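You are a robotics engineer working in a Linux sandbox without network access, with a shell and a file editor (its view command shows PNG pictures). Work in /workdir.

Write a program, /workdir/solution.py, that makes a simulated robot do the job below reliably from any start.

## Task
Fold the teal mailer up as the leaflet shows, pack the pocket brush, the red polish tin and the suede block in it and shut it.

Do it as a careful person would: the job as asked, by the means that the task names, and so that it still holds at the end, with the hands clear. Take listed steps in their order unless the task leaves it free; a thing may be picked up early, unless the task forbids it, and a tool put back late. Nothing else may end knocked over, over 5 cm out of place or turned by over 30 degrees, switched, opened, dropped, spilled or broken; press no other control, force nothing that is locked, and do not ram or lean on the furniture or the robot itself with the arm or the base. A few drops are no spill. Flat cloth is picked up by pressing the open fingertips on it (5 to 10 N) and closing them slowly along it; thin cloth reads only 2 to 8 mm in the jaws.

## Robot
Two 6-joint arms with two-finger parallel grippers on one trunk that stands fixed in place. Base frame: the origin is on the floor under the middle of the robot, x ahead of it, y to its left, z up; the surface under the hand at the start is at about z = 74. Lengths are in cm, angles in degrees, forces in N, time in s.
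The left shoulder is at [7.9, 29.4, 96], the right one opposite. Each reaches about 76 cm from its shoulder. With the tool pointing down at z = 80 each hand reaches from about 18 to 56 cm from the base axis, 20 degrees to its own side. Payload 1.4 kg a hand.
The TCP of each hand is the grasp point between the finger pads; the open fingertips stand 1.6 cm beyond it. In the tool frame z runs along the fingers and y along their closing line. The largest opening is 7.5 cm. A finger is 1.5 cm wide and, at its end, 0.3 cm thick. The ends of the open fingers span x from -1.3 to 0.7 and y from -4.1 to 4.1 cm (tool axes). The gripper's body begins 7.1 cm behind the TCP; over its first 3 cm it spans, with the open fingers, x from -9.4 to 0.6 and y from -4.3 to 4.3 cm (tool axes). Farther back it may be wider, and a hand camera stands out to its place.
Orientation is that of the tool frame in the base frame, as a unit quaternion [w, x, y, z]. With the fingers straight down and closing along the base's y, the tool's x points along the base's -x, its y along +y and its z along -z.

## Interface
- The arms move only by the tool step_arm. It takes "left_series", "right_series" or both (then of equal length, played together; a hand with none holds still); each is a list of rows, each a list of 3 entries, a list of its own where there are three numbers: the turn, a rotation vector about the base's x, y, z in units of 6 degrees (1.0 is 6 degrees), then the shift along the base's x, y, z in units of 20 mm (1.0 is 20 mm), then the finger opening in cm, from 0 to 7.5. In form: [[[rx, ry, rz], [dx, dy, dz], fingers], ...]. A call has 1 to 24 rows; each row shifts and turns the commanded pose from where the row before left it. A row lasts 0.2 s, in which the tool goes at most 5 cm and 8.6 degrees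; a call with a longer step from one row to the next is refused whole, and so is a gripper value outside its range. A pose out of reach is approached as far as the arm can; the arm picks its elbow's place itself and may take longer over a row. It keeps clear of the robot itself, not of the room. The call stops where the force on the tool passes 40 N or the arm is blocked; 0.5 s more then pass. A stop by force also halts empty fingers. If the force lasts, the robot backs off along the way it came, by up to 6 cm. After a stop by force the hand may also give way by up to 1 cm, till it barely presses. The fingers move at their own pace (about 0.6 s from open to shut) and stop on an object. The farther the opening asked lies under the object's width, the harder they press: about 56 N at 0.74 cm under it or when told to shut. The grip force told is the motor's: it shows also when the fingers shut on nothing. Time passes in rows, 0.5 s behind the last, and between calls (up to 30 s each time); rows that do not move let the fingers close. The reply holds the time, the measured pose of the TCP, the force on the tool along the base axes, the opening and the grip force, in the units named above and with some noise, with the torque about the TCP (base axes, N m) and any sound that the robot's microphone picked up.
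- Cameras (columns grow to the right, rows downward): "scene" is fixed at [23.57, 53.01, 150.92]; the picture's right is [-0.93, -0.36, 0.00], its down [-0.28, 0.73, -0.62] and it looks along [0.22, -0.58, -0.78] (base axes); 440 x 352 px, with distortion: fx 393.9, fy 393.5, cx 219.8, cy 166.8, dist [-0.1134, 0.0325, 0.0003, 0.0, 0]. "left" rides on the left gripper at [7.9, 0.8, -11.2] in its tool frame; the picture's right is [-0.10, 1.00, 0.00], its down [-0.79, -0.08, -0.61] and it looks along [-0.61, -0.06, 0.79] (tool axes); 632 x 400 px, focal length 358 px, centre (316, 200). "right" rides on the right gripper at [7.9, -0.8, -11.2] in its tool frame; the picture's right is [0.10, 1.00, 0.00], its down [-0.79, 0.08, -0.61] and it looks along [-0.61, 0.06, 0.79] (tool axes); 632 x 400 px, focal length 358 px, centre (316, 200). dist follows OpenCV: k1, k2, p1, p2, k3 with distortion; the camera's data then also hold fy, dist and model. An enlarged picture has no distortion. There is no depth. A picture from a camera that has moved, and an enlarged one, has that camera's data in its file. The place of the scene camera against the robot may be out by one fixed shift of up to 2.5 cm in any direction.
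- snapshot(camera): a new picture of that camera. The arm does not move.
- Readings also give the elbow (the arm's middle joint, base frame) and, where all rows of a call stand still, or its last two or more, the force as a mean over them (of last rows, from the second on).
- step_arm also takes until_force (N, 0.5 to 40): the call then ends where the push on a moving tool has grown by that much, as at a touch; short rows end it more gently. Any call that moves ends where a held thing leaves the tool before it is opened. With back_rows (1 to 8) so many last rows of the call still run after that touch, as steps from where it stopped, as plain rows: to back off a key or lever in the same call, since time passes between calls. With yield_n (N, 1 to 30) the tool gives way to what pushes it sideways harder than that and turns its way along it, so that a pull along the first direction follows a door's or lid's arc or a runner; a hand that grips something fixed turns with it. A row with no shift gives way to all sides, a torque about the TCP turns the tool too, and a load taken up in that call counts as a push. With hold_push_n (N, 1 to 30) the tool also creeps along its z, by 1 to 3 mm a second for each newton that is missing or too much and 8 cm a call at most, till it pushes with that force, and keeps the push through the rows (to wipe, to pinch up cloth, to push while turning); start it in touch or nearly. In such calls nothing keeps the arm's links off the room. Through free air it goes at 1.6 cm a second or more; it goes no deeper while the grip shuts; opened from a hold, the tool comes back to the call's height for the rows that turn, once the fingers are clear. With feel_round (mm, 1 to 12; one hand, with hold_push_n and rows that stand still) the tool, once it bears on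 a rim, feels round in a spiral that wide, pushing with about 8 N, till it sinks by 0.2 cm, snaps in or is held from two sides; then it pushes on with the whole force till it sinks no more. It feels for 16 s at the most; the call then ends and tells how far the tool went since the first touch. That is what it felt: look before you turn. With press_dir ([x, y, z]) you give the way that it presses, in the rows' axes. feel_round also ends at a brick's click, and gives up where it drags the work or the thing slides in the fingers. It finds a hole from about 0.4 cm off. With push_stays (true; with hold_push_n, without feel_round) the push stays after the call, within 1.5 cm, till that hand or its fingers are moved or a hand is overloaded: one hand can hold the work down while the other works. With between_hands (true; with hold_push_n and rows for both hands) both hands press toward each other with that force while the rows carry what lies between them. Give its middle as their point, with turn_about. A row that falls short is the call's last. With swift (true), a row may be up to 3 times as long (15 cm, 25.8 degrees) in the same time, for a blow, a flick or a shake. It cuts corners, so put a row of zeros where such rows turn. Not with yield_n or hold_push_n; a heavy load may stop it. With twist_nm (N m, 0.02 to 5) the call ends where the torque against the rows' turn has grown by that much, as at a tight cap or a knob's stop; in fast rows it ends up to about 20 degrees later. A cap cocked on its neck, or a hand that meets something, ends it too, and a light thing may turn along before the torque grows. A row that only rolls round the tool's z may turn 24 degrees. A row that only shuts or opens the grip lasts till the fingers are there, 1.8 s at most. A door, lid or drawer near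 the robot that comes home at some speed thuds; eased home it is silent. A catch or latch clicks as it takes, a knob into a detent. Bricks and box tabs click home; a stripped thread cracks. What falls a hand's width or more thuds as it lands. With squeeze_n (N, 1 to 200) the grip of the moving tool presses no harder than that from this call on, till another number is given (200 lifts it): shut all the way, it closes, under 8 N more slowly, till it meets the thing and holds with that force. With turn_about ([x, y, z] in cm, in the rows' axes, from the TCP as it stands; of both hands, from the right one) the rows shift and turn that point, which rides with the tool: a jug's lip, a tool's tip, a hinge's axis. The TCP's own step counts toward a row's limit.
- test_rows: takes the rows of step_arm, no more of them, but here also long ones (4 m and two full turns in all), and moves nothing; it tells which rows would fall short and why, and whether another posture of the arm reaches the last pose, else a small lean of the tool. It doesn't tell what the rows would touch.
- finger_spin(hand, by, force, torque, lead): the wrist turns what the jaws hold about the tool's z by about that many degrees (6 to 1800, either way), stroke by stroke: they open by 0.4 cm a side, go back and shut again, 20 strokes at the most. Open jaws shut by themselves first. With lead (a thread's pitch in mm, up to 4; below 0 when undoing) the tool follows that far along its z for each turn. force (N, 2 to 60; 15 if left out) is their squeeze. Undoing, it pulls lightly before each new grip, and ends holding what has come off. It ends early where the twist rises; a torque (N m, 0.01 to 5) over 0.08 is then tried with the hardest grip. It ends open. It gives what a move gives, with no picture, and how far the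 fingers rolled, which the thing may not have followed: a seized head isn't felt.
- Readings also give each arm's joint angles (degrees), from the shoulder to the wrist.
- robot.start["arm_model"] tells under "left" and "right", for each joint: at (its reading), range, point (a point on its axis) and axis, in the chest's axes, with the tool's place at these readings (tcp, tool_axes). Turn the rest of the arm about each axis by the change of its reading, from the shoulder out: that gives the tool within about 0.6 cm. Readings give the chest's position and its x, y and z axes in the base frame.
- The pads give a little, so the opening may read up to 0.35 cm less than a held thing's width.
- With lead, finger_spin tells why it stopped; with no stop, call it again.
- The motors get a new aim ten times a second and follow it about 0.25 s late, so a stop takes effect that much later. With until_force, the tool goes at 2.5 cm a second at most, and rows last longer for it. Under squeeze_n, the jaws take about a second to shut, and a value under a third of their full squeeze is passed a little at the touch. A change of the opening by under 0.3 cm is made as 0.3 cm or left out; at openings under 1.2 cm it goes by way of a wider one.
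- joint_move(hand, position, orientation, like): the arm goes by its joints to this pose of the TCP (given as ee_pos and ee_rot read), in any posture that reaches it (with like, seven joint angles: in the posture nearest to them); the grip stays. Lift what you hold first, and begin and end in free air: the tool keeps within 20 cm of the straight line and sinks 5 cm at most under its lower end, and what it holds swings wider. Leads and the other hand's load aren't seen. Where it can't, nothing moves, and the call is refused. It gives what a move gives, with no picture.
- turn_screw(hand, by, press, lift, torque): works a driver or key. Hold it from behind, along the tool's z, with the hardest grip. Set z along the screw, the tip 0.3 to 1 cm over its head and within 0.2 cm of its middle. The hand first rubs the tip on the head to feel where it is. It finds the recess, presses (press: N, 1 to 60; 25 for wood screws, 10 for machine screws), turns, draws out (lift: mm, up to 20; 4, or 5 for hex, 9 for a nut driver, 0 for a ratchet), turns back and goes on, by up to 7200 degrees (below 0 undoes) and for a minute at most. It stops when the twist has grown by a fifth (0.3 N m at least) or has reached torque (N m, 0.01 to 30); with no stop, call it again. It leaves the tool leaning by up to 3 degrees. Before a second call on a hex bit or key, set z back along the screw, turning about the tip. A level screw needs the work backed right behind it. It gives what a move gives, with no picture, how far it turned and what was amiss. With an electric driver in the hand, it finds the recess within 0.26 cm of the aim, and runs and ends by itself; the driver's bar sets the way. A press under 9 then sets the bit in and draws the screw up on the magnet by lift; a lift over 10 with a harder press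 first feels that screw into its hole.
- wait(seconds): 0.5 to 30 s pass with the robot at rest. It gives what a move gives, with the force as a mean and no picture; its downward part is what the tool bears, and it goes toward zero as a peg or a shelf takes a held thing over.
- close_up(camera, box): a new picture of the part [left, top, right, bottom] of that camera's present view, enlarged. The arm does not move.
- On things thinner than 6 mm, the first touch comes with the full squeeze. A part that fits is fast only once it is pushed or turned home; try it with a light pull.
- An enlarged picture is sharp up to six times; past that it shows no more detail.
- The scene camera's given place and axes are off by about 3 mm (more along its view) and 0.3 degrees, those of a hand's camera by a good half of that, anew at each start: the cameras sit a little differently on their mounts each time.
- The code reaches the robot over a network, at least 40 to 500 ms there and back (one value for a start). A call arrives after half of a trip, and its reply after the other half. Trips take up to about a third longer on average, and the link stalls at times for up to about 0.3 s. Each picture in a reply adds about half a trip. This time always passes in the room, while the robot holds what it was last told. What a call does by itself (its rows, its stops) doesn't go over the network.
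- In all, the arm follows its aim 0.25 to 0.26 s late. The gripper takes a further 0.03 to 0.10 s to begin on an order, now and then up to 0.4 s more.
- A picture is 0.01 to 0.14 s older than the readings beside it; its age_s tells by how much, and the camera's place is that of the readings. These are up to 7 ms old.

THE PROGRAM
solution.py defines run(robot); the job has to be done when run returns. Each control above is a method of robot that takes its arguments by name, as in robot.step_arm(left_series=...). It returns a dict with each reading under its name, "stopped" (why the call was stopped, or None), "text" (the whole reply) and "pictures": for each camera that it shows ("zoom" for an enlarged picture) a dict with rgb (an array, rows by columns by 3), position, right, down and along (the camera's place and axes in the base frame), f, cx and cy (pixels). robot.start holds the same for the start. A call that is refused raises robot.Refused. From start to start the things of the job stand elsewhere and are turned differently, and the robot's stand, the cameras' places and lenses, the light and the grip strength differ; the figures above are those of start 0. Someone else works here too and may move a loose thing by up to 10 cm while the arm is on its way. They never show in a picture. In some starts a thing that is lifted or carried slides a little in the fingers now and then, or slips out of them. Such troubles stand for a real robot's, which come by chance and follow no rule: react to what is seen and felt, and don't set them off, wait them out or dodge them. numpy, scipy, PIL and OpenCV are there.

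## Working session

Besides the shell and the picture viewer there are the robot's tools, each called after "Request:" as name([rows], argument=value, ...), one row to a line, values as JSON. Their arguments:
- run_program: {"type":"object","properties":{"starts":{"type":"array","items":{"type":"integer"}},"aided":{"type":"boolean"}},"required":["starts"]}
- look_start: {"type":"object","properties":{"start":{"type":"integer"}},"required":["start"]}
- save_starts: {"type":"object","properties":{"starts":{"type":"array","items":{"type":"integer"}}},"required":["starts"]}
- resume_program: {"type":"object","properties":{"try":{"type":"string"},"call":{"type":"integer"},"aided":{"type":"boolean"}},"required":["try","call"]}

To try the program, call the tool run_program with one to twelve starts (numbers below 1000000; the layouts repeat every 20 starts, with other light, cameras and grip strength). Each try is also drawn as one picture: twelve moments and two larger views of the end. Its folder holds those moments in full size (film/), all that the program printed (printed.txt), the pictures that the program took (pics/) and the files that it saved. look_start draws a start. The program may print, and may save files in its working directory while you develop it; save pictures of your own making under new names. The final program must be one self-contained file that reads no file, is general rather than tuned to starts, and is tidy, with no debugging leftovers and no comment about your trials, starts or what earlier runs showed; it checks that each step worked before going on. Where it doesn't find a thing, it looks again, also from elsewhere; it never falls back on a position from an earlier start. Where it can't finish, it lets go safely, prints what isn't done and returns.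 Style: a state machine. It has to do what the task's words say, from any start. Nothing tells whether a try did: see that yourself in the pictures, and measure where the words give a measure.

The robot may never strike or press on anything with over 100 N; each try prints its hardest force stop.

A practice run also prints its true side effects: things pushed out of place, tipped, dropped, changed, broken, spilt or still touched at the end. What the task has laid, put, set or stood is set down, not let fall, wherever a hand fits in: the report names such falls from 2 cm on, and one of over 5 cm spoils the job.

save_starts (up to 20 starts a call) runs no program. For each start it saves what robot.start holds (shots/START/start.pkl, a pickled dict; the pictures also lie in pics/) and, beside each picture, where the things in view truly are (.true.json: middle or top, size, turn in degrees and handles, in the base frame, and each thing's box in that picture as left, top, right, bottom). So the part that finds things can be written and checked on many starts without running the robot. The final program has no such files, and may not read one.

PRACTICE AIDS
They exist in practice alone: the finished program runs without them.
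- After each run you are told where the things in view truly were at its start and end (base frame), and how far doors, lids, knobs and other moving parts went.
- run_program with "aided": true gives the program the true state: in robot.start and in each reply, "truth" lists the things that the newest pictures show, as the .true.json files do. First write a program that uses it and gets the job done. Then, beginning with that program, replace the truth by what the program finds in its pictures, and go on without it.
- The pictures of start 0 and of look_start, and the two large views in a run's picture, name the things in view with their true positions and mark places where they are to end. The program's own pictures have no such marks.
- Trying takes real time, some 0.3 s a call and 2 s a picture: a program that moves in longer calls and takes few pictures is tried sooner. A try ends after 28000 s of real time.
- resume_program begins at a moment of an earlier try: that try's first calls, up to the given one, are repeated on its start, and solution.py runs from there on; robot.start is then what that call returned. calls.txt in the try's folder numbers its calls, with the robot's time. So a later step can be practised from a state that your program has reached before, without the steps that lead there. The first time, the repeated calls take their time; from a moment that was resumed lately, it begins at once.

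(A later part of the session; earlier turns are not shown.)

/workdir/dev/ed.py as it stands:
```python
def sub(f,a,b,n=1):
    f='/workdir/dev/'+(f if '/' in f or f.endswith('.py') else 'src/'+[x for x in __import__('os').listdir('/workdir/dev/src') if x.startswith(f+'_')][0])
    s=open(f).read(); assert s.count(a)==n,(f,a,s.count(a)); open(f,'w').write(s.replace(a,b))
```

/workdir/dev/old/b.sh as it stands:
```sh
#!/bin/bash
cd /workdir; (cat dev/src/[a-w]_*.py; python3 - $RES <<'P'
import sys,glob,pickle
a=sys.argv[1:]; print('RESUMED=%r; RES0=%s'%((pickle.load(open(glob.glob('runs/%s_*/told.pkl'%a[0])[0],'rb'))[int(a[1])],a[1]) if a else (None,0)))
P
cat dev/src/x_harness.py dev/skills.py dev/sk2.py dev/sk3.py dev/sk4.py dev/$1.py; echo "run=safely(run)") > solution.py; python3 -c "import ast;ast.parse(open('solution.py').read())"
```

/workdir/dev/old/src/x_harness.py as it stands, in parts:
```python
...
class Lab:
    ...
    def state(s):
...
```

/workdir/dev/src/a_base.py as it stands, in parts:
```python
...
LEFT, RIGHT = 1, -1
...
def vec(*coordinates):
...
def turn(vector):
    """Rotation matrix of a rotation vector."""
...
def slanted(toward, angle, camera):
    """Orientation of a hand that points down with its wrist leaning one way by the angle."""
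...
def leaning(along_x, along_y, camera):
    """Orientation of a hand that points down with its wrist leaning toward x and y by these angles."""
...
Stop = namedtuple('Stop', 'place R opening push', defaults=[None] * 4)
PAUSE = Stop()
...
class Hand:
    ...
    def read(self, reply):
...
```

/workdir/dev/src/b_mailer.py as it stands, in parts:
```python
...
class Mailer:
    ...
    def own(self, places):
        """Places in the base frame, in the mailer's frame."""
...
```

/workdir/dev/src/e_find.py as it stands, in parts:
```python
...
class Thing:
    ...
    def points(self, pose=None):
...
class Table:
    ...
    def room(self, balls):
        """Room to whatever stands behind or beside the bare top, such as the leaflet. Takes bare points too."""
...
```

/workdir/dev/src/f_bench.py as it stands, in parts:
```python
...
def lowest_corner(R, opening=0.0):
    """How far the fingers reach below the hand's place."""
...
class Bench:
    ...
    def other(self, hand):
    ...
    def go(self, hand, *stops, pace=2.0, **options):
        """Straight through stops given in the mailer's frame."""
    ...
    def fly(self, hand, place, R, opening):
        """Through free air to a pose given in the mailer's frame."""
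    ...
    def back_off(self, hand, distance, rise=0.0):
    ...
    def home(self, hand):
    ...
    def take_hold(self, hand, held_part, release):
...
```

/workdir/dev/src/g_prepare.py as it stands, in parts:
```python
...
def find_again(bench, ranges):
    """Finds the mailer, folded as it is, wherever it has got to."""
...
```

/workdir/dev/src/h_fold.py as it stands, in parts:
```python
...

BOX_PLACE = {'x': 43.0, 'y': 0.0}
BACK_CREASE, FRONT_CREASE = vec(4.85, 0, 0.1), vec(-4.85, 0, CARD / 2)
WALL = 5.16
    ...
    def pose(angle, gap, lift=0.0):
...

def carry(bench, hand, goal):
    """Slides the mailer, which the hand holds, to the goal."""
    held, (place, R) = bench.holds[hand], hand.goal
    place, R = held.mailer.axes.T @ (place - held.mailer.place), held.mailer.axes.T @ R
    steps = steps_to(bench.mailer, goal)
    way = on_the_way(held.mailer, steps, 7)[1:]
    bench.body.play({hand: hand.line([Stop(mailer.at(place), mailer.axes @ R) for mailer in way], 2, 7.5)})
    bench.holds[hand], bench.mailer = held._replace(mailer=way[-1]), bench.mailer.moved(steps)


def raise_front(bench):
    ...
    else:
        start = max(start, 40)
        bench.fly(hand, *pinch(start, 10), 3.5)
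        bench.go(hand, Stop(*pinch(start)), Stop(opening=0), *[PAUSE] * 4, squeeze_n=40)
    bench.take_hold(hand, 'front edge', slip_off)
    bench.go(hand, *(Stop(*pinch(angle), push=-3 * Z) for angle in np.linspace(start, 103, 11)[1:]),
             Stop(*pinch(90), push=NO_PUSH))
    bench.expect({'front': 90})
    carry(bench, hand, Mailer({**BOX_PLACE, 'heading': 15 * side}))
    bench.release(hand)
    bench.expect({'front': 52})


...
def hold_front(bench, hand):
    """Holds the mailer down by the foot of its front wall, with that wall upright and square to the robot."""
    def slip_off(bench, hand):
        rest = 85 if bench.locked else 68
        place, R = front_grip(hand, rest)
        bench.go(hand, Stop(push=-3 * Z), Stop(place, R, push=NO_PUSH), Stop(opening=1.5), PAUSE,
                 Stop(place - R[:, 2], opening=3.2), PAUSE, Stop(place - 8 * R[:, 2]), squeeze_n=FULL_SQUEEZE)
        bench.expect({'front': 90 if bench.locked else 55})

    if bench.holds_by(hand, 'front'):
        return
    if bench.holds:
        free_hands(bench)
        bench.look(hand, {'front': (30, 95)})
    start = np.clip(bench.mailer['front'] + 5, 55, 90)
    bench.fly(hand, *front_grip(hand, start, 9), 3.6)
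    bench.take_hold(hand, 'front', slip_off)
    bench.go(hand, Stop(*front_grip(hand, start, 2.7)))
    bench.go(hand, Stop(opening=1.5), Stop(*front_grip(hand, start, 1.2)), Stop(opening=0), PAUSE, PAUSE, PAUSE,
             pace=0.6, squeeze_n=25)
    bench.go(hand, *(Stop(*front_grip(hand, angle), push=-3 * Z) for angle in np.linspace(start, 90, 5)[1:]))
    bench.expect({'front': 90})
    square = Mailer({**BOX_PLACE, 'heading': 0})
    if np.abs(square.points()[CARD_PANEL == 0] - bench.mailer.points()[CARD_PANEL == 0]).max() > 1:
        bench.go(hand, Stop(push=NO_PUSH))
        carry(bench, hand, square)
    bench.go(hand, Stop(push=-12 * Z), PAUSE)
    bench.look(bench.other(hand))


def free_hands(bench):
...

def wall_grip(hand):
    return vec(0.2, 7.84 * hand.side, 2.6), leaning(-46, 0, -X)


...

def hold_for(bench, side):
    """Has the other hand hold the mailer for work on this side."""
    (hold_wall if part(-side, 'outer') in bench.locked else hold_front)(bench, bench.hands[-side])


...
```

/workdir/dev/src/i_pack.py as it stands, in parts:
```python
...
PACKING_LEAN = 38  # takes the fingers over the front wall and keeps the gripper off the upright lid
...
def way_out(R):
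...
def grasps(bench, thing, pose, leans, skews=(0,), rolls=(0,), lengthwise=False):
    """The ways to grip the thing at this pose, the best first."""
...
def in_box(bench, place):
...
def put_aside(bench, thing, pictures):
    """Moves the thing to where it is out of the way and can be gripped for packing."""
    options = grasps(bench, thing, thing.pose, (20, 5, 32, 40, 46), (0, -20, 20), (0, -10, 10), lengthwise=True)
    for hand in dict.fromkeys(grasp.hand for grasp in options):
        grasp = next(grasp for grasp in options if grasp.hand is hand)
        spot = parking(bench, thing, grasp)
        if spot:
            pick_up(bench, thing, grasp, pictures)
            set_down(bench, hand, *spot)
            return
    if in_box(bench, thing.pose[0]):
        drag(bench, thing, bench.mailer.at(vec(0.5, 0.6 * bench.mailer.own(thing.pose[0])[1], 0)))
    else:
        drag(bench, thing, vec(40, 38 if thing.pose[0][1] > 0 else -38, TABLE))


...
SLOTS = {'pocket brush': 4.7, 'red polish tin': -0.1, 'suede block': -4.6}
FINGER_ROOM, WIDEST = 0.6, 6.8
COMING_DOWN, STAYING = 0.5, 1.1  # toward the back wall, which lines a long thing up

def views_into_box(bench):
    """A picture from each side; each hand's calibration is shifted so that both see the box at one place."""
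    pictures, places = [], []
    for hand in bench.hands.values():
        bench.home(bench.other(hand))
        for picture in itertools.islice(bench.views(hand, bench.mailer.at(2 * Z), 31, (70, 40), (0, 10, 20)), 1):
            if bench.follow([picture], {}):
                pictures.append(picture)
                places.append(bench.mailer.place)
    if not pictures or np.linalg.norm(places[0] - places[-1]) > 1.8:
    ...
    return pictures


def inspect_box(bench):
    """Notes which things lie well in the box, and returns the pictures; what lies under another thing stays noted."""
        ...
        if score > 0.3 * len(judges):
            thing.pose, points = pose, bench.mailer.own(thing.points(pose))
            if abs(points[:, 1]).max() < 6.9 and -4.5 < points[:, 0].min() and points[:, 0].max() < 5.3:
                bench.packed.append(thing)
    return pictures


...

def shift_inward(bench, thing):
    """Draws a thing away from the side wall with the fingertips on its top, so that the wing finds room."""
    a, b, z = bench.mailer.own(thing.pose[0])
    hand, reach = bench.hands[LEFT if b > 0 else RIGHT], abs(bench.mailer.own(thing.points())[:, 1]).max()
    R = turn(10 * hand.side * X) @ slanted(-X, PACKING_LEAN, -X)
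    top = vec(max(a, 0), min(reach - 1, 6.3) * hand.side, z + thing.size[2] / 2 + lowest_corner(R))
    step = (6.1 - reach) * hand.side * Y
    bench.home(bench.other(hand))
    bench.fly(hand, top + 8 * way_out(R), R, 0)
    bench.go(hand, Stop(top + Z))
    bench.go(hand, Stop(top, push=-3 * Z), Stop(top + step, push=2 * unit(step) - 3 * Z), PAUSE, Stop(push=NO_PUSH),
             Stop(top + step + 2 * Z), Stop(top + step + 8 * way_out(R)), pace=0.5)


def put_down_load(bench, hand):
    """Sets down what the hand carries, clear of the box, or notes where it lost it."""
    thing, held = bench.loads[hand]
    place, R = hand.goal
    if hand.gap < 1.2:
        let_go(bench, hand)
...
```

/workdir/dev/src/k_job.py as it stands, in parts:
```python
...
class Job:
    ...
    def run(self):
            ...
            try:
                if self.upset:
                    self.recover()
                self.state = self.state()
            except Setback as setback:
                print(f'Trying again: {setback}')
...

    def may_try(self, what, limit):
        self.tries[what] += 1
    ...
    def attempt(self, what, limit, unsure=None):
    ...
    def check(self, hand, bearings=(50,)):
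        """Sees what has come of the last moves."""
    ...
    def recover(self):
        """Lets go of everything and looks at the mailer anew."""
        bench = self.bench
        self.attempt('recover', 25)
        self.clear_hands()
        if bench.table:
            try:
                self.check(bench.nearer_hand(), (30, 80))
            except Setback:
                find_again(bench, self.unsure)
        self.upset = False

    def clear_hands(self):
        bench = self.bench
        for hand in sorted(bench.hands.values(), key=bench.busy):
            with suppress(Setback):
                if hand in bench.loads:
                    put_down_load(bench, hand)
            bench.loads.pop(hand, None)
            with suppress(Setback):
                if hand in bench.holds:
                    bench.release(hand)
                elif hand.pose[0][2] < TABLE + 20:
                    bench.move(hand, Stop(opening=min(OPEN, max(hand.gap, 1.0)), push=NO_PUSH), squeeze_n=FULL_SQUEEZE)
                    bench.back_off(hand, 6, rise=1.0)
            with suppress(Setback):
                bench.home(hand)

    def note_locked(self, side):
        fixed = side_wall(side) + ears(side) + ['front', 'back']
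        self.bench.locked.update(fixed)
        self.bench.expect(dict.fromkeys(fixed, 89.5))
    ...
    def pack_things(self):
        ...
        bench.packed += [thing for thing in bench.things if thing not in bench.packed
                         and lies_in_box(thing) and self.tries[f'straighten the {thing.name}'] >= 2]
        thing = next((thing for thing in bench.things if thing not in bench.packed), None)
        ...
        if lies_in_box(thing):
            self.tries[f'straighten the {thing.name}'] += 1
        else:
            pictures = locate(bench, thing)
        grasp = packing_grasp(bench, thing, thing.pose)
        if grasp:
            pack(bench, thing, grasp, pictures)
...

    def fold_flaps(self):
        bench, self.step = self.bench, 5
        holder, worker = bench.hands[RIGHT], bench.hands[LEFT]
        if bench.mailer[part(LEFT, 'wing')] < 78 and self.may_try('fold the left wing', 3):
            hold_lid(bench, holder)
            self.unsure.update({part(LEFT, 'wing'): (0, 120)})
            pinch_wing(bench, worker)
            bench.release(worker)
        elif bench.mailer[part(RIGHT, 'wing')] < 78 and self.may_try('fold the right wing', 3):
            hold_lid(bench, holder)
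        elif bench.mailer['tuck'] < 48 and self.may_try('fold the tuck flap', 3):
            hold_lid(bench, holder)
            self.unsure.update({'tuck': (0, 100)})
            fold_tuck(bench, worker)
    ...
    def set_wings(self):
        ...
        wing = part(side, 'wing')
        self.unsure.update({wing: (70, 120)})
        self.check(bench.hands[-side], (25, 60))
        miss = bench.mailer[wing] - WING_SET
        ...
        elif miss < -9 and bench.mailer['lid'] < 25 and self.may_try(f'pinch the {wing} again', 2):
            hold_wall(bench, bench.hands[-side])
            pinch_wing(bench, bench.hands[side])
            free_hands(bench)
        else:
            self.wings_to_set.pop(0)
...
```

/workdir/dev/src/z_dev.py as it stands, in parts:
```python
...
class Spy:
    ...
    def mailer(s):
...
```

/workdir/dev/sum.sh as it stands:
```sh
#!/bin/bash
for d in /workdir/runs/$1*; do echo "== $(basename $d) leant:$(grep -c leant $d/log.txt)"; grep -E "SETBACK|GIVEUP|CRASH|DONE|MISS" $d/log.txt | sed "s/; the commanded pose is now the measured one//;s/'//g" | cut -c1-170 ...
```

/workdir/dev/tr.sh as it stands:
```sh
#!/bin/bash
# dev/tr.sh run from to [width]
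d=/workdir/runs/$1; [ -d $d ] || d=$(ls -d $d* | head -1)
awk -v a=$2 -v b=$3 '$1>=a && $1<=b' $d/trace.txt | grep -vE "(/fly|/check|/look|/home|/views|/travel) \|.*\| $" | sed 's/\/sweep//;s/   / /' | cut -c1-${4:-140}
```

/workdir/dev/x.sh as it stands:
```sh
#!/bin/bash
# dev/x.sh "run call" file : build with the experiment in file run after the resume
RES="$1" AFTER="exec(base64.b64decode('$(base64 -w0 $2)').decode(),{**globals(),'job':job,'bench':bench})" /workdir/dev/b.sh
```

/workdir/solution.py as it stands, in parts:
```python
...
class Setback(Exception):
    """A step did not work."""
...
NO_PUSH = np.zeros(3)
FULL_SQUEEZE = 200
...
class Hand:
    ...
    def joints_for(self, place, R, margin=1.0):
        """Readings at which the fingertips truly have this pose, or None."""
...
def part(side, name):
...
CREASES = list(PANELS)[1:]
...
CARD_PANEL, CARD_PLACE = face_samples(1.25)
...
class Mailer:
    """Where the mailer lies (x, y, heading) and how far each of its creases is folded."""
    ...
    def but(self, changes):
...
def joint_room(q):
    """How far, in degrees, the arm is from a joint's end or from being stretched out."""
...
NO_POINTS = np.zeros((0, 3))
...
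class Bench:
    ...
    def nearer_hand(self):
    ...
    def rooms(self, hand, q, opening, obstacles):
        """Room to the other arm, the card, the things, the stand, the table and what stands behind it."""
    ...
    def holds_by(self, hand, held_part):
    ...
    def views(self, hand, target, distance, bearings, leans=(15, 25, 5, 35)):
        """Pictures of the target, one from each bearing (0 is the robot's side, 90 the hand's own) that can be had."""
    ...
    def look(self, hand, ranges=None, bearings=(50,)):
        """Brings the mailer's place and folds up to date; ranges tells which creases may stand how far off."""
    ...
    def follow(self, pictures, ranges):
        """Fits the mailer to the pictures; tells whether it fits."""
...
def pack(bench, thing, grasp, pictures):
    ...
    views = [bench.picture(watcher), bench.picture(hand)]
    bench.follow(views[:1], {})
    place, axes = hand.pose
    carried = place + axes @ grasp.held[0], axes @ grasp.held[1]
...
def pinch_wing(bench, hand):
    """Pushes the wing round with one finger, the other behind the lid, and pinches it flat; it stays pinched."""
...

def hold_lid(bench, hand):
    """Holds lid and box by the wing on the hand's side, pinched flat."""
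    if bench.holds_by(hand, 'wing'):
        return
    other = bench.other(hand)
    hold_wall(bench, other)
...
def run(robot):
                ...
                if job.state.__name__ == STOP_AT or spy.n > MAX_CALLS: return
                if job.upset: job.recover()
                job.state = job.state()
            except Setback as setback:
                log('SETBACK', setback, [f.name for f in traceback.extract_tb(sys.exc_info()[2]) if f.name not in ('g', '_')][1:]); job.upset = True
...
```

```bash
cd /workdir && python3 - <<'P'
exec(open('/workdir/dev/ed.py').read())
sub('i',"""    top = vec(max(a, 0), min(reach - 1, 6.3) * hand.side, z + thing.size[2] / 2 + lowest_corner(R))
    step = (6.1 - reach) * hand.side * Y
    bench.home(bench.other(hand))
    bench.fly(hand, top + 8 * way_out(R), R, 0)
""","""    top, step = vec(max(a, -0.5), b, z + thing.size[2] / 2 + lowest_corner(R)), (5.7 - reach) * hand.side * Y
    backer, beside = bench.other(hand), vec(top[0], -8.9 * hand.side, 1.8)
    bench.fly(backer, beside + vec(0, 4 * backer.side, 4), leaning(0, 45 * backer.side, -X), 0)
    bench.take_hold(backer, 'outside', lambda bench, hand: bench.back_off(hand, 6))
    bench.go(backer, Stop(beside), Stop(beside + 0.3 * hand.side * Y), pace=1)
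    bench.fly(hand, top + 8 * way_out(R), R, 0)
""")
sub('i',"""Stop(top + step + 8 * way_out(R)), pace=0.5)
""","""Stop(top + step + 8 * way_out(R)), pace=0.5)
    free_hands(bench)
""")
sub('i',"""    a, b, z = bench.mailer.own(thing.pose[0])
    hand, reach = bench.hands[LEFT if b > 0 else RIGHT], abs(bench.mailer.own(thing.points())[:, 1]).max()
""","""    (a, b, z), reach = bench.mailer.own(thing.pose[0]), side_reach(bench, thing)
    hand = bench.hands[LEFT if b > 0 else RIGHT]
""")
sub('i',"""def views_into_box(""","""def side_reach(bench, thing):
    \"\"\"How far from the middle of the box the thing reaches toward a side wall.\"\"\"
    return abs(bench.mailer.own(thing.points())[:, 1]).max()


def views_into_box(""")
sub('i',"""            thing.pose, points = pose, bench.mailer.own(thing.points(pose))
            if abs(points[:, 1]).max() < 6.9 and -4.5 < points[:, 0].min() and points[:, 0].max() < 5.3:
""","""            thing.pose, depths = pose, bench.mailer.own(thing.points(pose))[:, 0]
            if side_reach(bench, thing) < WING_ROOM and -4.5 < depths.min() and depths.max() < 5.3:
""")
sub('i',"FINGER_ROOM, WIDEST = 0.6, 6.8","FINGER_ROOM, WIDEST, WING_ROOM = 0.6, 6.8, 7.0")
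sub('i',"""    options = grasps(bench, thing, thing.pose, (20, 5, 32, 40, 46), (0, -20, 20), (0, -10, 10), lengthwise=True)
""","""    options = grasps(bench, thing, thing.pose, (20, 5, 32, 40, 46), (0, -20, 20), (0, -10, 10),
                     lengthwise=not in_box(bench, thing.pose[0]))
""")
sub('k',"""            self.tries[f'straighten the {thing.name}'] += 1
""","""            self.tries[f'straighten the {thing.name}'] += 1
            if side_reach(bench, thing) > WING_ROOM:
                shift_inward(bench, thing)
                return self.pack_things
""")
sub('k',"self.tries[f'straighten the {thing.name}'] >= 2]","self.tries[f'straighten the {thing.name}'] >= 3]")
P
cat > /tmp/a1.py <<'P'
ps=inspect_box(bench); t=bench.things[2]
shift_inward(bench,t); inspect_box(bench)
t=bench.things[0]
shift_inward(bench,t); inspect_box(bench)
job.state=None
P
dev/x.sh "082_start12 419" /tmp/a1.py
```

```text
(no output)
```

Request:
resume_program(try="082_start12", call=419, aided=true)

```text
start 12: the program ran to its end; ended at 877 s after 32 calls; force stops 0; side effects: none; picture: runs/087_start12/film.png
truly, at the start (base frame, cm): teal mailer middle [27.0, 1.5, 74.1], turned -78.0 degrees; pocket brush middle [47.6, 36.6, 75.0], turned 73.0 degrees; teal mailer inside top [27.4, 1.6, 74.2], turned -78.0 degrees; red polish tin middle [34.4, -26.0, 74.9], turned 99.0 degrees; suede block middle [57.8, -7.2, 74.9], turned 106.0 degrees; teal mailer right wall top middle [29.9, -11.7, 74.1], turned to -0.0 degrees (shut 90.0, open 0.0); teal mailer right outer wall middle [29.3, -8.9, 74.1], turned to -0.0 degrees (shut 90.0, open 0.0); teal mailer right inner wall middle [30.5, -14.4, 74.1], turned to -0.0 degrees (shut 90.0, open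 0.0); teal mailer left lid wing middle [39.7, 13.6, 74.1], turned to 0.0 degrees (shut 90.0, open 0.0); teal mailer left back ear middle [32.1, 12.7, 74.1], turned to 0.0 degrees (shut 90.0, open 0.0); teal mailer right back ear middle [36.2, -6.7, 74.1], turned to 0.0 degrees (shut 90.0, open 0.0); teal mailer right front ear middle [22.0, -9.7, 74.1], turned to -0.0 degrees (shut 90.0, open 0.0); teal mailer left wall top middle [24.2, 14.7, 74.1], turned to -0.0 degrees (shut 90.0, open 0.0); teal mailer left outer wall middle [24.8, 12.0, 74.1], turned to -0.0 degrees (shut 90.0, open 0.0); teal mailer left inner wall middle [23.6, 17.4, 74.1], turned to -0.0 degrees (shut 90.0, open 0.0); teal mailer right lid wing middle [43.5, -4.3, 74.1], turned to 0.0 degrees (shut 90.0, open 0.0)
truly, at the end (base frame, cm): teal mailer middle [43.5, 0.9, 74.1], turned -91.0 degrees; pocket brush middle [44.2, 4.8, 75.2], turned 101.0 degrees; teal mailer inside top [43.9, 0.9, 74.2], turned -91.0 degrees; red polish tin middle [44.9, 0.7, 75.1], turned -103.0 degrees; suede block middle [43.1, -4.7, 75.1], turned 90.0 degrees; teal mailer right lid wing middle [48.1, -8.3, 84.2], turned to -0.9 degrees (shut 90.0, open 0.0); teal mailer right wall top middle [43.4, -6.9, 79.3], turned to 92.5 degrees (shut 90.0, open 0.0); teal mailer tuck flap middle [48.1, 0.8, 91.0], turned to -1.3 degrees (shut 90.0, open 0.0); teal mailer right outer wall middle [43.4, -7.2, 76.7], turned to 89.5 degrees (shut 90.0, open 0.0); teal mailer right inner wall middle [43.4, -6.6, 76.8], turned to 86.7 degrees (shut 90.0, open 0.0); teal mailer lid middle [48.3, 0.8, 84.0], turned to 2.5 degrees (shut 90.0, open 0.0); teal mailer right back ear middle [46.2, -7.0, 76.6], turned to 89.4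 degrees (shut 90.0, open 0.0); teal mailer front wall middle [38.7, 1.1, 76.7], turned to 90.0 degrees (shut 90.0, open 0.0); teal mailer back wall middle [48.4, 0.8, 76.7], turned to 89.4 degrees (shut 90.0, open 0.0); teal mailer left wall top middle [43.7, 8.8, 79.3], turned to 91.4 degrees (shut 90.0, open 0.0); teal mailer left lid wing middle [48.5, 10.0, 84.2], turned to 0.9 degrees (shut 90.0, open 0.0)
truly, parts that move: teal mailer right wall top turns from 90 (shut) to 0 (open) degrees: -0 at the start, -0 to 92.5 on the way, 92.5 at the end; teal mailer right outer wall turns from 90 (shut) to 0 (open) degrees: -0 at the start, -0 to 89.5 on the way, 89.5 at the end; teal mailer right inner wall turns from 90 (shut) to 0 (open) degrees: -0 at the start, -0 to 86.7 on the way, 86.7 at the end; teal mailer left lid wing turns from 90 (shut) to 0 (open) degrees: 0 at the start, 0 to 0.9 on the way, 0.9 at the end; teal mailer left back ear turns from 90 (shut) to 0 (open) degrees: 0 at the start, 0 to 89.4 on the way, 89.4 at the end; teal mailer right back ear turns from 90 (shut) to 0 (open) degrees: 0 at the start, 0 to 89.4 on the way, 89.4 at the end; teal mailer right front ear turns from 90 (shut) to 0 (open) degrees: -0 at the start, -0 to 89.4 on the way, 89.4 at the end; teal mailer left wall top turns from 90 (shut) to 0 (open) degrees: -0 at the start, -0 to 91.5 on the way, 91.4 at the end
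```

```bash
cd /workdir && dev/tr.sh 087 425 480 170 | grep -v "saw views"; dev/sum.sh 087
```

```text
425  inspect_box brush[43.8 5 -4.4]*d[0.4 -0.3 -5.4] tin[44.9 -0.2 74.2]*d[0.5 -0.4 0 ] block[43.4 -5.4 4.9]d[0.5 -0.4 2.9]
426 shift_inward:7/fly |l e[-0.1 0.2 -0.1] F[0 -1 0] g0.0 | LFE=89 LBE=89
427 shift_inward:9 |l e[-0.1 0.1 -0.2] F[0 -1 -1] g0.0 | 
429 shift_inward:11 |r e[0.2 -0.2 -0.3] F[1 1 -2] g0.0 | 
431 shift_inward:12 |r e[0.1 -0.1 -0.1] F[-2 0 4] g0.0 | M[43.5 0.9 0.1 -1 0 ] brush[43.8 5.7 75.2 179 0 ] tin[44.9 0.7 75.1 -13 0 ] block[43.1 -4.7 75.1 180 0 ]
432 <lambda>:0/back_off |l e[-0.2 0.1 -0.2] F[0 2 3] g0.0 | 
439  inspect_box brush[43.8 5.2 -6 ]*d[0 -0.5 -5 ] tin[45.4 0.3 74.1]*d[0.5 -0.4 0 ] block[43.5 -5.2 -0.9]*d[0.4 -0.5 -0.9]
441 shift_inward:9 |r e[0.1 0 -0.1] F[1 3 -2] g0.0 | 
443 shift_inward:11 |l e[0 0.1 -0.2] F[0 0 -0] g0.0 | 
444 shift_inward:12 |l e[-0.1 0.3 -0.3] F[-3 0 6] g0.0 | brush[44.2 4.8 75.2 191 0 ]
445 <lambda>:0/back_off |r e[0.3 -0.2 -0.1] F[1 1 0] g0.0 | 
451  inspect_box brush[44.9 4.1 6.4]*d[0.7 -0.7 -4.6] tin[45.5 0.5 75.8]*d[0.6 -0.2 0 ] block[43.6 -5.1 1.1]d[0.5 -0.4 1.1]
451 DONE t=877 {'X': 44, 'Y': 1, 'H': -1, 'F': 90, 'B': 89, 'L': 2, 'T': -1, 'LT': 91, 'LW': 1, 'RO': 90, 'RT': 92, 'RI': 87, 'RBE': 89, 'RW': -1}
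== 087_start12 leant:0
451 DONE t=877 {X: 44, Y: 1, H: -1, F: 90, B: 89, L: 2, T: -1, LT: 91, LW: 1, RO: 90, RT: 92, RI: 87, RBE: 89, RW: -1}
```

```bash
cd /workdir && python3 - <<'P'
exec(open('/workdir/dev/ed.py').read())
s=open('/workdir/dev/src/i_pack.py').read()
a=s.index('def shift_inward'); b=s.index('def put_down_load')
s=s[:a]+'''def shift_inward(bench, thing):
    """Wedges the fingertips down between a side wall and the thing, and pushes that in so that the wing finds room."""
    def at(b, z):
        return vec(max(a, -0.5), b * hand.side, z)

    a, across, _ = bench.mailer.own(thing.pose[0])
    hand = bench.hands[LEFT if across > 0 else RIGHT]
    backer, R = bench.other(hand), turn(14 * hand.side * X) @ slanted(-X, PACKING_LEAN, -X)
    bench.fly(backer, at(-13, 6), leaning(0, 45 * backer.side, -X), 0)
    bench.take_hold(backer, 'outside', lift_off)
    bench.go(backer, Stop(at(-8.9, 1.8)), Stop(at(-8.6, 1.8)), pace=1)
    bench.fly(hand, at(6, 4) + 6 * way_out(R), R, 0)
    bench.go(hand, Stop(at(6.3, 4.5)), Stop(at(7.4, 3.2)), Stop(at(7.4, 1.0)), PAUSE, pace=0.7)
    bench.go(hand, Stop(at(6.1, 1.0)), PAUSE, Stop(at(6.6, 1.2)), Stop(at(6.4, 4)), Stop(at(6, 4) + 6 * way_out(R)),
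             pace=0.7)
    free_hands(bench)


'''+s[b:]
open('/workdir/dev/src/i_pack.py','w').write(s)
P
cat > /tmp/a1.py <<'P'
ps=inspect_box(bench); t=bench.things[2]
shift_inward(bench,t); inspect_box(bench)
job.state=None
P
dev/x.sh "082_start12 419" /tmp/a1.py; cat dev/src/g_prepare.py
```

```text
# ---------------------------------------------------------------- getting ready

# Poses (x, y, z, lean) of the left hand from which the table is searched; the right hand mirrors them.
SEARCH_POSES = ((30, 15, 97, 0), (42, 17, 100, -15), (44, 39, 99, -15), (33, 41, 96, 0))
# Leans (ahead, outward) and camera sides (ahead, outward) that put the wrist through the postures it will work in.
TRIAL_VIEWS = (((-10, 25), (0, 1)), ((-25, 0), (0, 1)), ((0, 10), (0, 1)), ((-5, 5), (-1, 0)), ((-25, 10), (-1, 0)),
               ((-10, 25), (-1, 0)), ((0, 48), (-1, 0)), ((-10, 55), (0, -1)))
PRESS_SPOTS = [vec(a, b * side, 0) for a, b in ((7.5, 0), (7.5, 6), (-7.5, 3), (-7.5, 6.5), (7, 10), (-7, 10), (0, 10.7),
                                                (0, 16.2), (13, 0), (13, 6), (15.5, 9), (18, 4))
               for side in ((1, -1) if b else (1,))]
SHOVE_PRESS = 16

Press = namedtuple('Press', 'spot R lean balls')


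def search_table(bench):
    """Pictures of the whole table."""
    pictures = []
    for x, y, z, lean in SEARCH_POSES:
        poses = {hand: (vec(x, y * side, z), leaning(lean, 0, -X)) for side, hand in bench.hands.items()}
        if bench.mailer:
            for hand, pose in poses.items():
                bench.travel(hand, *pose, OPEN)
        else:
            bench.body.play({hand: hand.swing([hand.joints_for(*pose)], OPEN) for hand, pose in poses.items()})
        pictures += [bench.picture(hand) for hand in poses]
    return pictures


def trial_pictures(bench, hand):
    """Pictures of the flat blank from many postures of the arm."""
    pictures, out = [], hand.side * Y
    bench.home(bench.other(hand))
    for (ahead, outward), (camera_ahead, camera_out) in TRIAL_VIEWS:
        R = leaning(ahead, outward * hand.side, camera_ahead * X + camera_out * out)
        pose = bench.viewpoint(hand, bench.mailer.at(4 * X), R, 35)
        if pose and (bench.table or arm_balls(hand, hand.joints_for(*pose), OPEN)[:, 0].max() < 54):
            bench.travel(hand, *pose, OPEN)
            pictures.append(bench.picture(hand))
    return pictures


def calibrate_on_blank(bench, pictures):
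    """Calibrates both arms on the flat blank and finds the things; adds its own pictures to the given ones."""
    for hand in bench.hands.values():
        pictures += trial_pictures(bench, hand)
    series = sightings(pictures, bench.mailer)
    if len(series) < 4:
        raise Setback('the blank is not seen well enough')
    bench.mailer, agreeing = calibrate(list(bench.hands.values()), bench.series + [series])
    if agreeing < 0.85:
        raise Setback('the blank did not lie still')
    bench.series.append(series)
    for picture in pictures:
        picture.develop()
    bench.table = bench.table or Table(pictures, bench.mailer)
    for thing in bench.things:
        thing.pose = thing.find(pictures, bench.table) or thing.pose


def survey(bench):
    bench.mailer = None
    pictures = search_table(bench)
    for camera in bench.cameras.values():
        camera.adjust([picture for picture in pictures if picture.camera is camera])
    for picture in pictures:
        picture.develop()
    bench.mailer = find_blank(pictures)
    if not bench.mailer:
        raise Setback('the flat mailer is not in sight')
    calibrate_on_blank(bench, pictures)
    bench.lid_side = LEFT if wrapped(bench.mailer['heading']) > 0 else RIGHT


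def find_again(bench, ranges):
    """Finds the mailer, folded as it is, wherever it has got to."""
    pictures = search_table(bench)
    picture = max(pictures, key=lambda picture: (picture.teal & ~picture.hidden)[150:].sum())
    x, y, _ = picture.ground(np.median(np.argwhere(picture.teal), axis=0)[::-1]) if picture.teal.any() else X
    bench.expect({'x': x, 'y': y})
    if not bench.follow([picture], ranges):
        raise Setback('the mailer is not in sight')


def sideways_goal(bench):
    """The blank lying crosswise, so that one arm has the lid on its side and the other the front wall."""
    return Mailer({'x': 35.5, 'y': -4 * bench.lid_side, 'heading': 92 * bench.lid_side})


def steps_to(mailer, goal):
    return {'x': goal['x'] - mailer['x'], 'y': goal['y'] - mailer['y'],
            'heading': wrapped(goal['heading'] - mailer['heading'])}


def on_the_way(mailer, steps, count):
    return [mailer.moved({name: step * share for name, step in steps.items()}) for share in np.linspace(0, 1, count)]


def lies_sideways(bench, slack=1.0):
    steps = steps_to(bench.mailer, sideways_goal(bench))
    return abs(steps['heading']) < 5 * slack and np.hypot(steps['x'], steps['y']) < 1.5 * slack


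def presses(bench, hand, way):
    """How the hand can press on the blank and stay with it all the way."""
    found, obstacles = [], (NO_POINTS, NO_POINTS, bench.obstacles(hand)[2])
    for spot, angle, lean in itertools.product(PRESS_SPOTS, range(0, 360, 45), (18, 36)):
        R = slanted(level(angle), lean, level(angle))
        spot = spot + (CARD + lowest_corner(R)) * Z
        poses = [(mailer.at(spot), mailer.axes @ R) for mailer in way]
        if any(place[0] < 29 or unit(shoulder(hand.side) - place) @ axes[:, 0] < -0.1 for place, axes in poses):
            continue
        poses += [(place - 7 * axes[:, 2], axes) for place, axes in (poses[0], poses[-1])]
        angles = [hand.joints_for(*pose) for pose in poses]
        if any(q is None or joint_room(q) < 6 for q in angles):
            continue
        rooms = np.min([bench.rooms(hand, q, 0, obstacles) for q in angles], axis=0)
        if rooms[[2, 3, 5]].min() > 2:
            found.append(Press(spot, R, lean, [arm_balls(hand, q, 0) for q in angles]))
    return found


def plan_shove(bench):
    """The steps by which to shove the blank now, and a press for both hands or for one."""
    steps = steps_to(bench.mailer, sideways_goal(bench))
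    steps['heading'] = 1.1 * steps['heading'] + np.clip(steps['heading'], -3, 3)
    hands = list(bench.hands.values())
    wanted = min(1.5, bench.table.room(bench.mailer.points()) - 0.5)
    for shift, twist in ((1, 1), (0.6, 0.6), (1, 0.3), (0.3, 0.3), (1, 0), (0.4, 0)):
        stroke = {'x': steps['x'] * shift, 'y': steps['y'] * shift, 'heading': steps['heading'] * twist}
        if min(bench.table.room(mailer.points()) for mailer in on_the_way(bench.mailer, stroke, 10)) < wanted:
            continue
        way = on_the_way(bench.mailer, stroke, 4)
        pairs = [(min(np.linalg.norm(a.spot - b.spot), 24) - (a.lean + b.lean) / 12, a, b)
                 for a, b in itertools.product(*(presses(bench, hand, way) for hand in hands))]
        for _, a, b in sorted(pairs, key=lambda pair: -pair[0]):
            if np.linalg.norm(a.spot - b.spot) > 12 and min(map(room_between, a.balls, b.balls)) > 3:
                return stroke, dict(zip(hands, (a, b)))
    hand = bench.nearer_hand()
    pull = vec(steps['x'], steps['y'], 0) * min(1, 12 / np.hypot(steps['x'], steps['y']))
    stroke = {'x': pull[0], 'y': pull[1]}
    options = presses(bench, hand, on_the_way(bench.mailer, stroke, 3))
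    if not options:
        raise Setback('the blank is out of reach')
    return stroke, {hand: max(options, key=lambda press: bench.mailer.axes @ (press.spot - 3 * X) @ pull)}


def shove_blank(bench):
    """Presses on the blank and slides it toward where it is to lie."""
    stroke, plan = plan_shove(bench)
    for hand in bench.hands.values():
        if hand is not next(iter(plan)):
            bench.home(hand)
    for hand, press in plan.items():
        bench.fly(hand, press.spot - 7 * press.R[:, 2], press.R, 0)
        bench.take_hold(hand, 'floor', lift_off)
    bench.holds.clear()
    bench.body.play({hand: hand.line([bench.placed(hand, Stop(press.spot + 0.5 * Z))], 2)
                     for hand, press in plan.items()})
    count = int(max(abs(stroke.get('heading', 0)) / 4, np.hypot(stroke['x'], stroke['y']))) + 3
    way, ways, down = on_the_way(bench.mailer, stroke, count), {}, -SHOVE_PRESS * Z
    for hand, press in plan.items():
        places = [mailer.at(press.spot) for mailer in way]
        drags = [SHOVE_PRESS / 3 * step / max(0.2, np.linalg.norm(step)) for step in np.diff(places, axis=0)]
        angles = [hand.joints_near(place, mailer.axes @ press.R, hand.aim) for place, mailer in zip(places, way)]
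        ways[hand] = ([(angles[0], 0, down * share) for share in (0.3, 0.6, 1, 1)]
                      + [(q, 0, down + drag) for q, drag in zip(angles, drags[:1] + drags)]
                      + [(angles[-1], 0, down * share) for share in (1, 0.5, 0)])
    bench.body.play(ways)
    bench.mailer = on_the_way(bench.mailer, stroke, 6)[4]
    bench.body.play({hand: hand.line([Stop(hand.goal[0] + Z), Stop(hand.goal[0] + Z - 6 * hand.goal[1][:, 2])], 2)
                     for hand in plan})
```

Request:
resume_program(try="082_start12", call=419, aided=true)

```text
start 12: the program ran to its end; ended at 846 s after 19 calls; force stops 0; side effects: none; picture: runs/088_start12/film.png
truly, at the start (base frame, cm): teal mailer middle [27.0, 1.5, 74.1], turned -78.0 degrees; pocket brush middle [47.6, 36.6, 75.0], turned 73.0 degrees; teal mailer inside top [27.4, 1.6, 74.2], turned -78.0 degrees; red polish tin middle [34.4, -26.0, 74.9], turned 99.0 degrees; suede block middle [57.8, -7.2, 74.9], turned 106.0 degrees; teal mailer right wall top middle [29.9, -11.7, 74.1], turned to -0.0 degrees (shut 90.0, open 0.0); teal mailer right outer wall middle [29.3, -8.9, 74.1], turned to -0.0 degrees (shut 90.0, open 0.0); teal mailer right inner wall middle [30.5, -14.4, 74.1], turned to -0.0 degrees (shut 90.0, open 0.0); teal mailer left lid wing middle [39.7, 13.6, 74.1], turned to 0.0 degrees (shut 90.0, open 0.0); teal mailer left back ear middle [32.1, 12.7, 74.1], turned to 0.0 degrees (shut 90.0, open 0.0); teal mailer right back ear middle [36.2, -6.7, 74.1], turned to 0.0 degrees (shut 90.0, open 0.0); teal mailer right front ear middle [22.0, -9.7, 74.1], turned to -0.0 degrees (shut 90.0, open 0.0); teal mailer left wall top middle [24.2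, 14.7, 74.1], turned to -0.0 degrees (shut 90.0, open 0.0); teal mailer left outer wall middle [24.8, 12.0, 74.1], turned to -0.0 degrees (shut 90.0, open 0.0); teal mailer left inner wall middle [23.6, 17.4, 74.1], turned to -0.0 degrees (shut 90.0, open 0.0); teal mailer right lid wing middle [43.5, -4.3, 74.1], turned to 0.0 degrees (shut 90.0, open 0.0)
truly, at the end (base frame, cm): teal mailer middle [43.4, 1.0, 74.1], turned -88.0 degrees; pocket brush middle [43.6, 5.7, 75.2], turned 92.0 degrees; teal mailer inside top [43.8, 1.0, 74.2], turned -88.0 degrees; red polish tin middle [44.7, 0.7, 75.1], turned -99.0 degrees; suede block middle [43.2, -4.4, 75.1], turned 91.0 degrees; teal mailer tuck flap middle [48.0, 1.1, 91.0], turned to -1.4 degrees (shut 90.0, open 0.0); teal mailer right lid wing middle [48.5, -8.0, 84.2], turned to -0.9 degrees (shut 90.0, open 0.0); teal mailer right wall top middle [43.7, -6.9, 79.3], turned to 92.5 degrees (shut 90.0, open 0.0); teal mailer lid middle [48.2, 1.1, 84.0], turned to 2.5 degrees (shut 90.0, open 0.0); teal mailer right front ear middle [40.9, -7.0, 76.5], turned to 89.4 degrees (shut 90.0, open 0.0); teal mailer right inner wall middle [43.7, -6.6, 76.8], turned to 86.7 degrees (shut 90.0, open 0.0); teal mailer right outer wall middle [43.7, -7.1, 76.7], turned to 89.5 degrees (shut 90.0, open 0.0); teal mailer right back ear middle [46.5, -6.8, 76.6], turned to 89.4 degrees (shut 90.0, open 0.0); teal mailer front wall middle [38.6, 0.8, 76.7], turned to 90.0 degrees (shut 90.0, open 0.0); teal mailer back wall middle [48.3, 1.1, 76.7], turned to 89.4 degrees (shut 90.0, open 0.0); teal mailer left lid wing middle [47.9, 10.3, 84.2], turned to 0.9 degrees (shut 90.0, open 0.0)
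truly, parts that move: teal mailer right wall top turns from 90 (shut) to 0 (open) degrees: -0 at the start, -0 to 92.5 on the way, 92.5 at the end; teal mailer right outer wall turns from 90 (shut) to 0 (open) degrees: -0 at the start, -0 to 89.5 on the way, 89.5 at the end; teal mailer right inner wall turns from 90 (shut) to 0 (open) degrees: -0 at the start, -0 to 86.7 on the way, 86.7 at the end; teal mailer left lid wing turns from 90 (shut) to 0 (open) degrees: 0 at the start, 0 to 0.9 on the way, 0.9 at the end; teal mailer left back ear turns from 90 (shut) to 0 (open) degrees: 0 at the start, 0 to 89.4 on the way, 89.4 at the end; teal mailer right back ear turns from 90 (shut) to 0 (open) degrees: 0 at the start, 0 to 89.4 on the way, 89.4 at the end; teal mailer right front ear turns from 90 (shut) to 0 (open) degrees: -0 at the start, -0 to 89.4 on the way, 89.4 at the end; teal mailer left wall top turns from 90 (shut) to 0 (open) degrees: -0 at the start, -0 to 91.5 on the way, 91.5 at the end
```

```bash
cd /workdir && dev/tr.sh 088 425 480 170 | grep -v "saw views"; dev/sum.sh 088
```

```text
425  inspect_box brush[43.8 5 -3.8]*d[0.4 -0.3 -4.8] tin[44.9 0 75.9]*d[0.5 -0.2 0 ] block[43.4 -5.5 3.1]*d[0.5 -0.5 1.1]
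426 shift_inward:8/fly |l e[-0.2 0.2 -0.2] F[0 -1 0] g0.0 | LFE=89 LBE=89
427 shift_inward:10 |l e[-0.3 0.1 -0.3] F[0 -1 -1] g0.0 | 
429 shift_inward:12 |r e[0.3 0 1 ] F[3 1 -6] g0.0 | 
430 shift_inward:13 |r e[0.1 0 -0.2] F[-2 0 4] g0.0 | M[43.4 1 0.1 2 0 ] brush[43.6 5.7 75.2 182 0 ] tin[44.7 0.7 75.1 -9 0 ] block[43.2 -4.4 75.1 181 0 ]
431 lift_off:1/back_off |l e[-0.1 0.3 -0.3] F[0 1 2] g0.0 | 
438  inspect_box brush[44.1 5.3 -2.5]*d[0.5 -0.4 -4.5] tin[45.2 0.2 73.6]*d[0.5 -0.5 0 ] block[43.7 -4.8 2.3]*d[0.5 -0.4 1.3]
438 DONE t=846 {'X': 43, 'Y': 1, 'H': 2, 'F': 90, 'B': 89, 'L': 2, 'T': -1, 'LW': 1, 'RO': 90, 'RT': 92, 'RI': 87, 'RFE': 89, 'RBE': 89, 'RW': -1}
== 088_start12 leant:0
438 DONE t=846 {X: 43, Y: 1, H: 2, F: 90, B: 89, L: 2, T: -1, LW: 1, RO: 90, RT: 92, RI: 87, RFE: 89, RBE: 89, RW: -1}
```

```bash
cd /workdir && python3 - <<'P'
exec(open('/workdir/dev/ed.py').read())
sub('h',"""BOX_PLACE = {'x': 43.0, 'y': 0.0}
""","""BOX_PLACE = Mailer({'x': 43.0, 'y': 0.0, 'heading': 0.0})
""")
sub('h',"""Mailer({**BOX_PLACE, 'heading': 15 * side})""","""BOX_PLACE.but({'heading': 15 * side})""")
sub('h',"""    square = Mailer({**BOX_PLACE, 'heading': 0})
    if np.abs(square.points()[CARD_PANEL == 0] - bench.mailer.points()[CARD_PANEL == 0]).max() > 1:
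        bench.go(hand, Stop(push=NO_PUSH))
        carry(bench, hand, square)
""","""    if astray(bench.mailer) > 1:
        bench.go(hand, Stop(push=NO_PUSH))
        carry(bench, hand, BOX_PLACE)
""")
sub('h',"""def carry(bench""","""def astray(mailer):
    \"\"\"How far the floor lies from the place where the box is worked on.\"\"\"
    return np.abs(BOX_PLACE.points()[CARD_PANEL == 0] - mailer.points()[CARD_PANEL == 0]).max()


def carry(bench""")
s=open('/workdir/dev/src/h_fold.py').read()
a=s.index('def wall_grip'); b=s.index('def hold_for')
s=s[:a]+'''def wall_grip(hand, lean=46):
    return vec(0.2, 7.84 * hand.side, 2.6), leaning(-lean, 0, -X)


def grip_wall(bench, hand, place, R):
    def slip_off(bench, hand):
        bench.go(hand, Stop(push=NO_PUSH), Stop(opening=2.5), PAUSE, PAUSE, Stop(place - 7 * R[:, 2]),
                 squeeze_n=FULL_SQUEEZE)

    free_hands(bench)
    bench.fly(hand, place - 6 * R[:, 2], R, 3)
    bench.take_hold(hand, 'wall', slip_off)
    bench.go(hand, Stop(place), Stop(opening=0), PAUSE, PAUSE, PAUSE, squeeze_n=20)
    if hand.gap < 0.3:
        raise Setback(f'the {hand.name} wall is not between the fingers')


def hold_wall(bench, hand):
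    """Holds the mailer down by the finished side wall on the hand's side."""
    if not bench.holds_by(hand, 'wall'):
        grip_wall(bench, hand, *wall_grip(hand))
        bench.go(hand, Stop(push=-11 * Z), PAUSE)
        bench.look(bench.other(hand))


def fetch_box(bench):
    """Slides the box back to its place by a finished side wall."""
    def room(option):
        hand, (place, R) = option
        angles = [hand.joints_for(mailer.at(place - back * R[:, 2]), mailer.axes @ R)
                  for mailer in (bench.mailer, BOX_PLACE) for back in (0, 6)]
        return min(-np.inf if q is None else min(joint_room(q), *bench.rooms(hand, q, 3, [NO_POINTS] * 3)[[3, 5]])
                   for q in angles)

    hand, grip = max(((hand, wall_grip(hand, lean)) for hand in bench.hands.values() for lean in (46, 33, 20)
                      if part(hand.side, 'outer') in bench.locked), key=room)
    grip_wall(bench, hand, *grip)
    carry(bench, hand, BOX_PLACE)
    free_hands(bench)


'''+s[b:]
open('/workdir/dev/src/h_fold.py','w').write(s)

s=open('/workdir/dev/src/g_prepare.py').read()
a=s.index('def find_again'); b=s.index('def sideways_goal')
open('/workdir/dev/src/g_prepare.py','w').write(s[:a]+s[b:])

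sub('k',"""        if bench.table:
            try:
                self.check(bench.nearer_hand(), (30, 80))
            except Setback:
                find_again(bench, self.unsure)
        self.upset = False
""","""        if bench.table:
            try:
                self.check(bench.nearer_hand(), (30, 80))
            except Setback:
                self.look_afresh()
        self.upset = False

    def look_afresh(self):
        \"\"\"Looks from elsewhere, and takes no crease for granted that has been worked on.\"\"\"
        bench = self.bench
        if self.step == 0:
            self.state = self.find_mailer
            return
        self.unsure = {name: (-60 if 'ear' in name else -15, 120) for name in CREASES
                       if name not in bench.locked and (bench.mailer[name] or name in self.unsure or name == 'lid')}
        self.check(bench.other(bench.nearer_hand()), (10, 60))

    def fetched_box(self):
        \"\"\"Brings the box back if it has strayed, and tells whether it had.\"\"\"
        bench = self.bench
        if not (bench.locked and bench.mailer['lid'] < 25 and astray(bench.mailer) > 3 and self.may_try('fetch', 6)):
            return False
        fetch_box(bench)
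        self.check(bench.nearer_hand())
        return True
""")
sub('k',"""                if self.upset:
                    self.recover()
                self.state = self.state()
""","""                self.advance()
""")
sub('k',"""    def may_try(""","""    def advance(self):
        if self.upset:
            self.recover()
        elif self.box_has_strayed() and self.may_try('fetch the box', 6):
            fetch_box(self.bench)
            self.check(self.bench.nearer_hand())
        else:
            self.state = self.state()

    def box_has_strayed(self):
        bench = self.bench
        return bench.locked and bench.mailer['lid'] < 25 and astray(bench.mailer) > 3.5

    def may_try(""")
s=open('/workdir/dev/src/k_job.py').read()
a=s.index('    def fetched_box'); b=s.index('    def clear_hands')
open('/workdir/dev/src/k_job.py','w').write(s[:a]+s[b:])
sub('k',"""            hold_wall(bench, bench.hands[-side])
            pinch_wing(bench, bench.hands[side])
            free_hands(bench)
""","""            self.unsure.update({wing: (0, 120), 'lid': (-5, 30)})
            hold_wall(bench, bench.hands[-side])
            pinch_wing(bench, bench.hands[side])
            free_hands(bench)
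            self.wings_to_set = [side, -side]
""")
sub('k',"""        self.unsure.update({wing: (70, 120)})
""","""        self.unsure = {wing: (70, 120), **self.unsure}
""")
sub('k',"""        if bench.mailer[part(LEFT, 'wing')] < 78 and self.may_try('fold the left wing', 3):
            hold_lid(bench, holder)
""","""        if bench.mailer[part(LEFT, 'wing')] < 78 and self.may_try('fold the left wing', 4):
            self.hold_lid(holder)
""")
sub('k',"""self.may_try('fold the right wing', 3):
            hold_lid(bench, holder)
        elif bench.mailer['tuck'] < 48 and self.may_try('fold the tuck flap', 3):
            hold_lid(bench, holder)
""","""self.may_try('fold the right wing', 3):
            self.hold_lid(holder)
        elif bench.mailer['tuck'] < 48 and self.may_try('fold the tuck flap', 4):
            self.hold_lid(holder)
""")
sub('k',"""    def fold_flaps(self):""","""    def hold_lid(self, hand):
        if not self.bench.holds_by(hand, 'wing'):
            self.unsure.update({part(hand.side, 'wing'): (0, 120), 'lid': (-5, 30)})
            hold_wing(self.bench, hand)
            del self.unsure[part(hand.side, 'wing')]

    def fold_flaps(self):""")
sub('j','''def hold_lid(bench, hand):
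    """Holds lid and box by the wing on the hand's side, pinched flat."""
    if bench.holds_by(hand, 'wing'):
        return
''','''def hold_wing(bench, hand):
    """Holds lid and box by the wing on the hand's side, pinched flat."""
''')
sub('k',"""        self.attempt('recover', 25)
        self.clear_hands()
""","""        self.attempt('recover', 25)
        for hand, hold in bench.holds.items():
            if hold.part == 'wing':
                self.unsure[part(hand.side, 'wing')] = 0, 120
        self.clear_hands()
""")
sub('i',"""    bench.follow(views[:1], {})
""","""    if not bench.follow(views[:1], {}):
        raise Setback('the box is not seen under the hand')
""")
sub('z',"""                if job.upset: job.recover()
                job.state = job.state()
""","""                job.advance()
""")
P
grep -n "BOX_PLACE\|find_again" dev/src/*.py dev/dry.py | cut -c1-120; dev/b.sh; python3 -m pyflakes solution.py 2>/dev/null | head
```

```text
dev/src/h_fold.py:5:BOX_PLACE = Mailer({'x': 43.0, 'y': 0.0, 'heading': 0.0})
dev/src/h_fold.py:124:    return np.abs(BOX_PLACE.points()[CARD_PANEL == 0] - mailer.points()[CARD_PANEL == 0]).max()
dev/src/h_fold.py:166:    carry(bench, hand, BOX_PLACE.but({'heading': 15 * side}))
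dev/src/h_fold.py:205:        carry(bench, hand, BOX_PLACE)
dev/src/h_fold.py:252:                  for mailer in (bench.mailer, BOX_PLACE) for back in (0, 6)]
dev/src/h_fold.py:259:    carry(bench, hand, BOX_PLACE)
```

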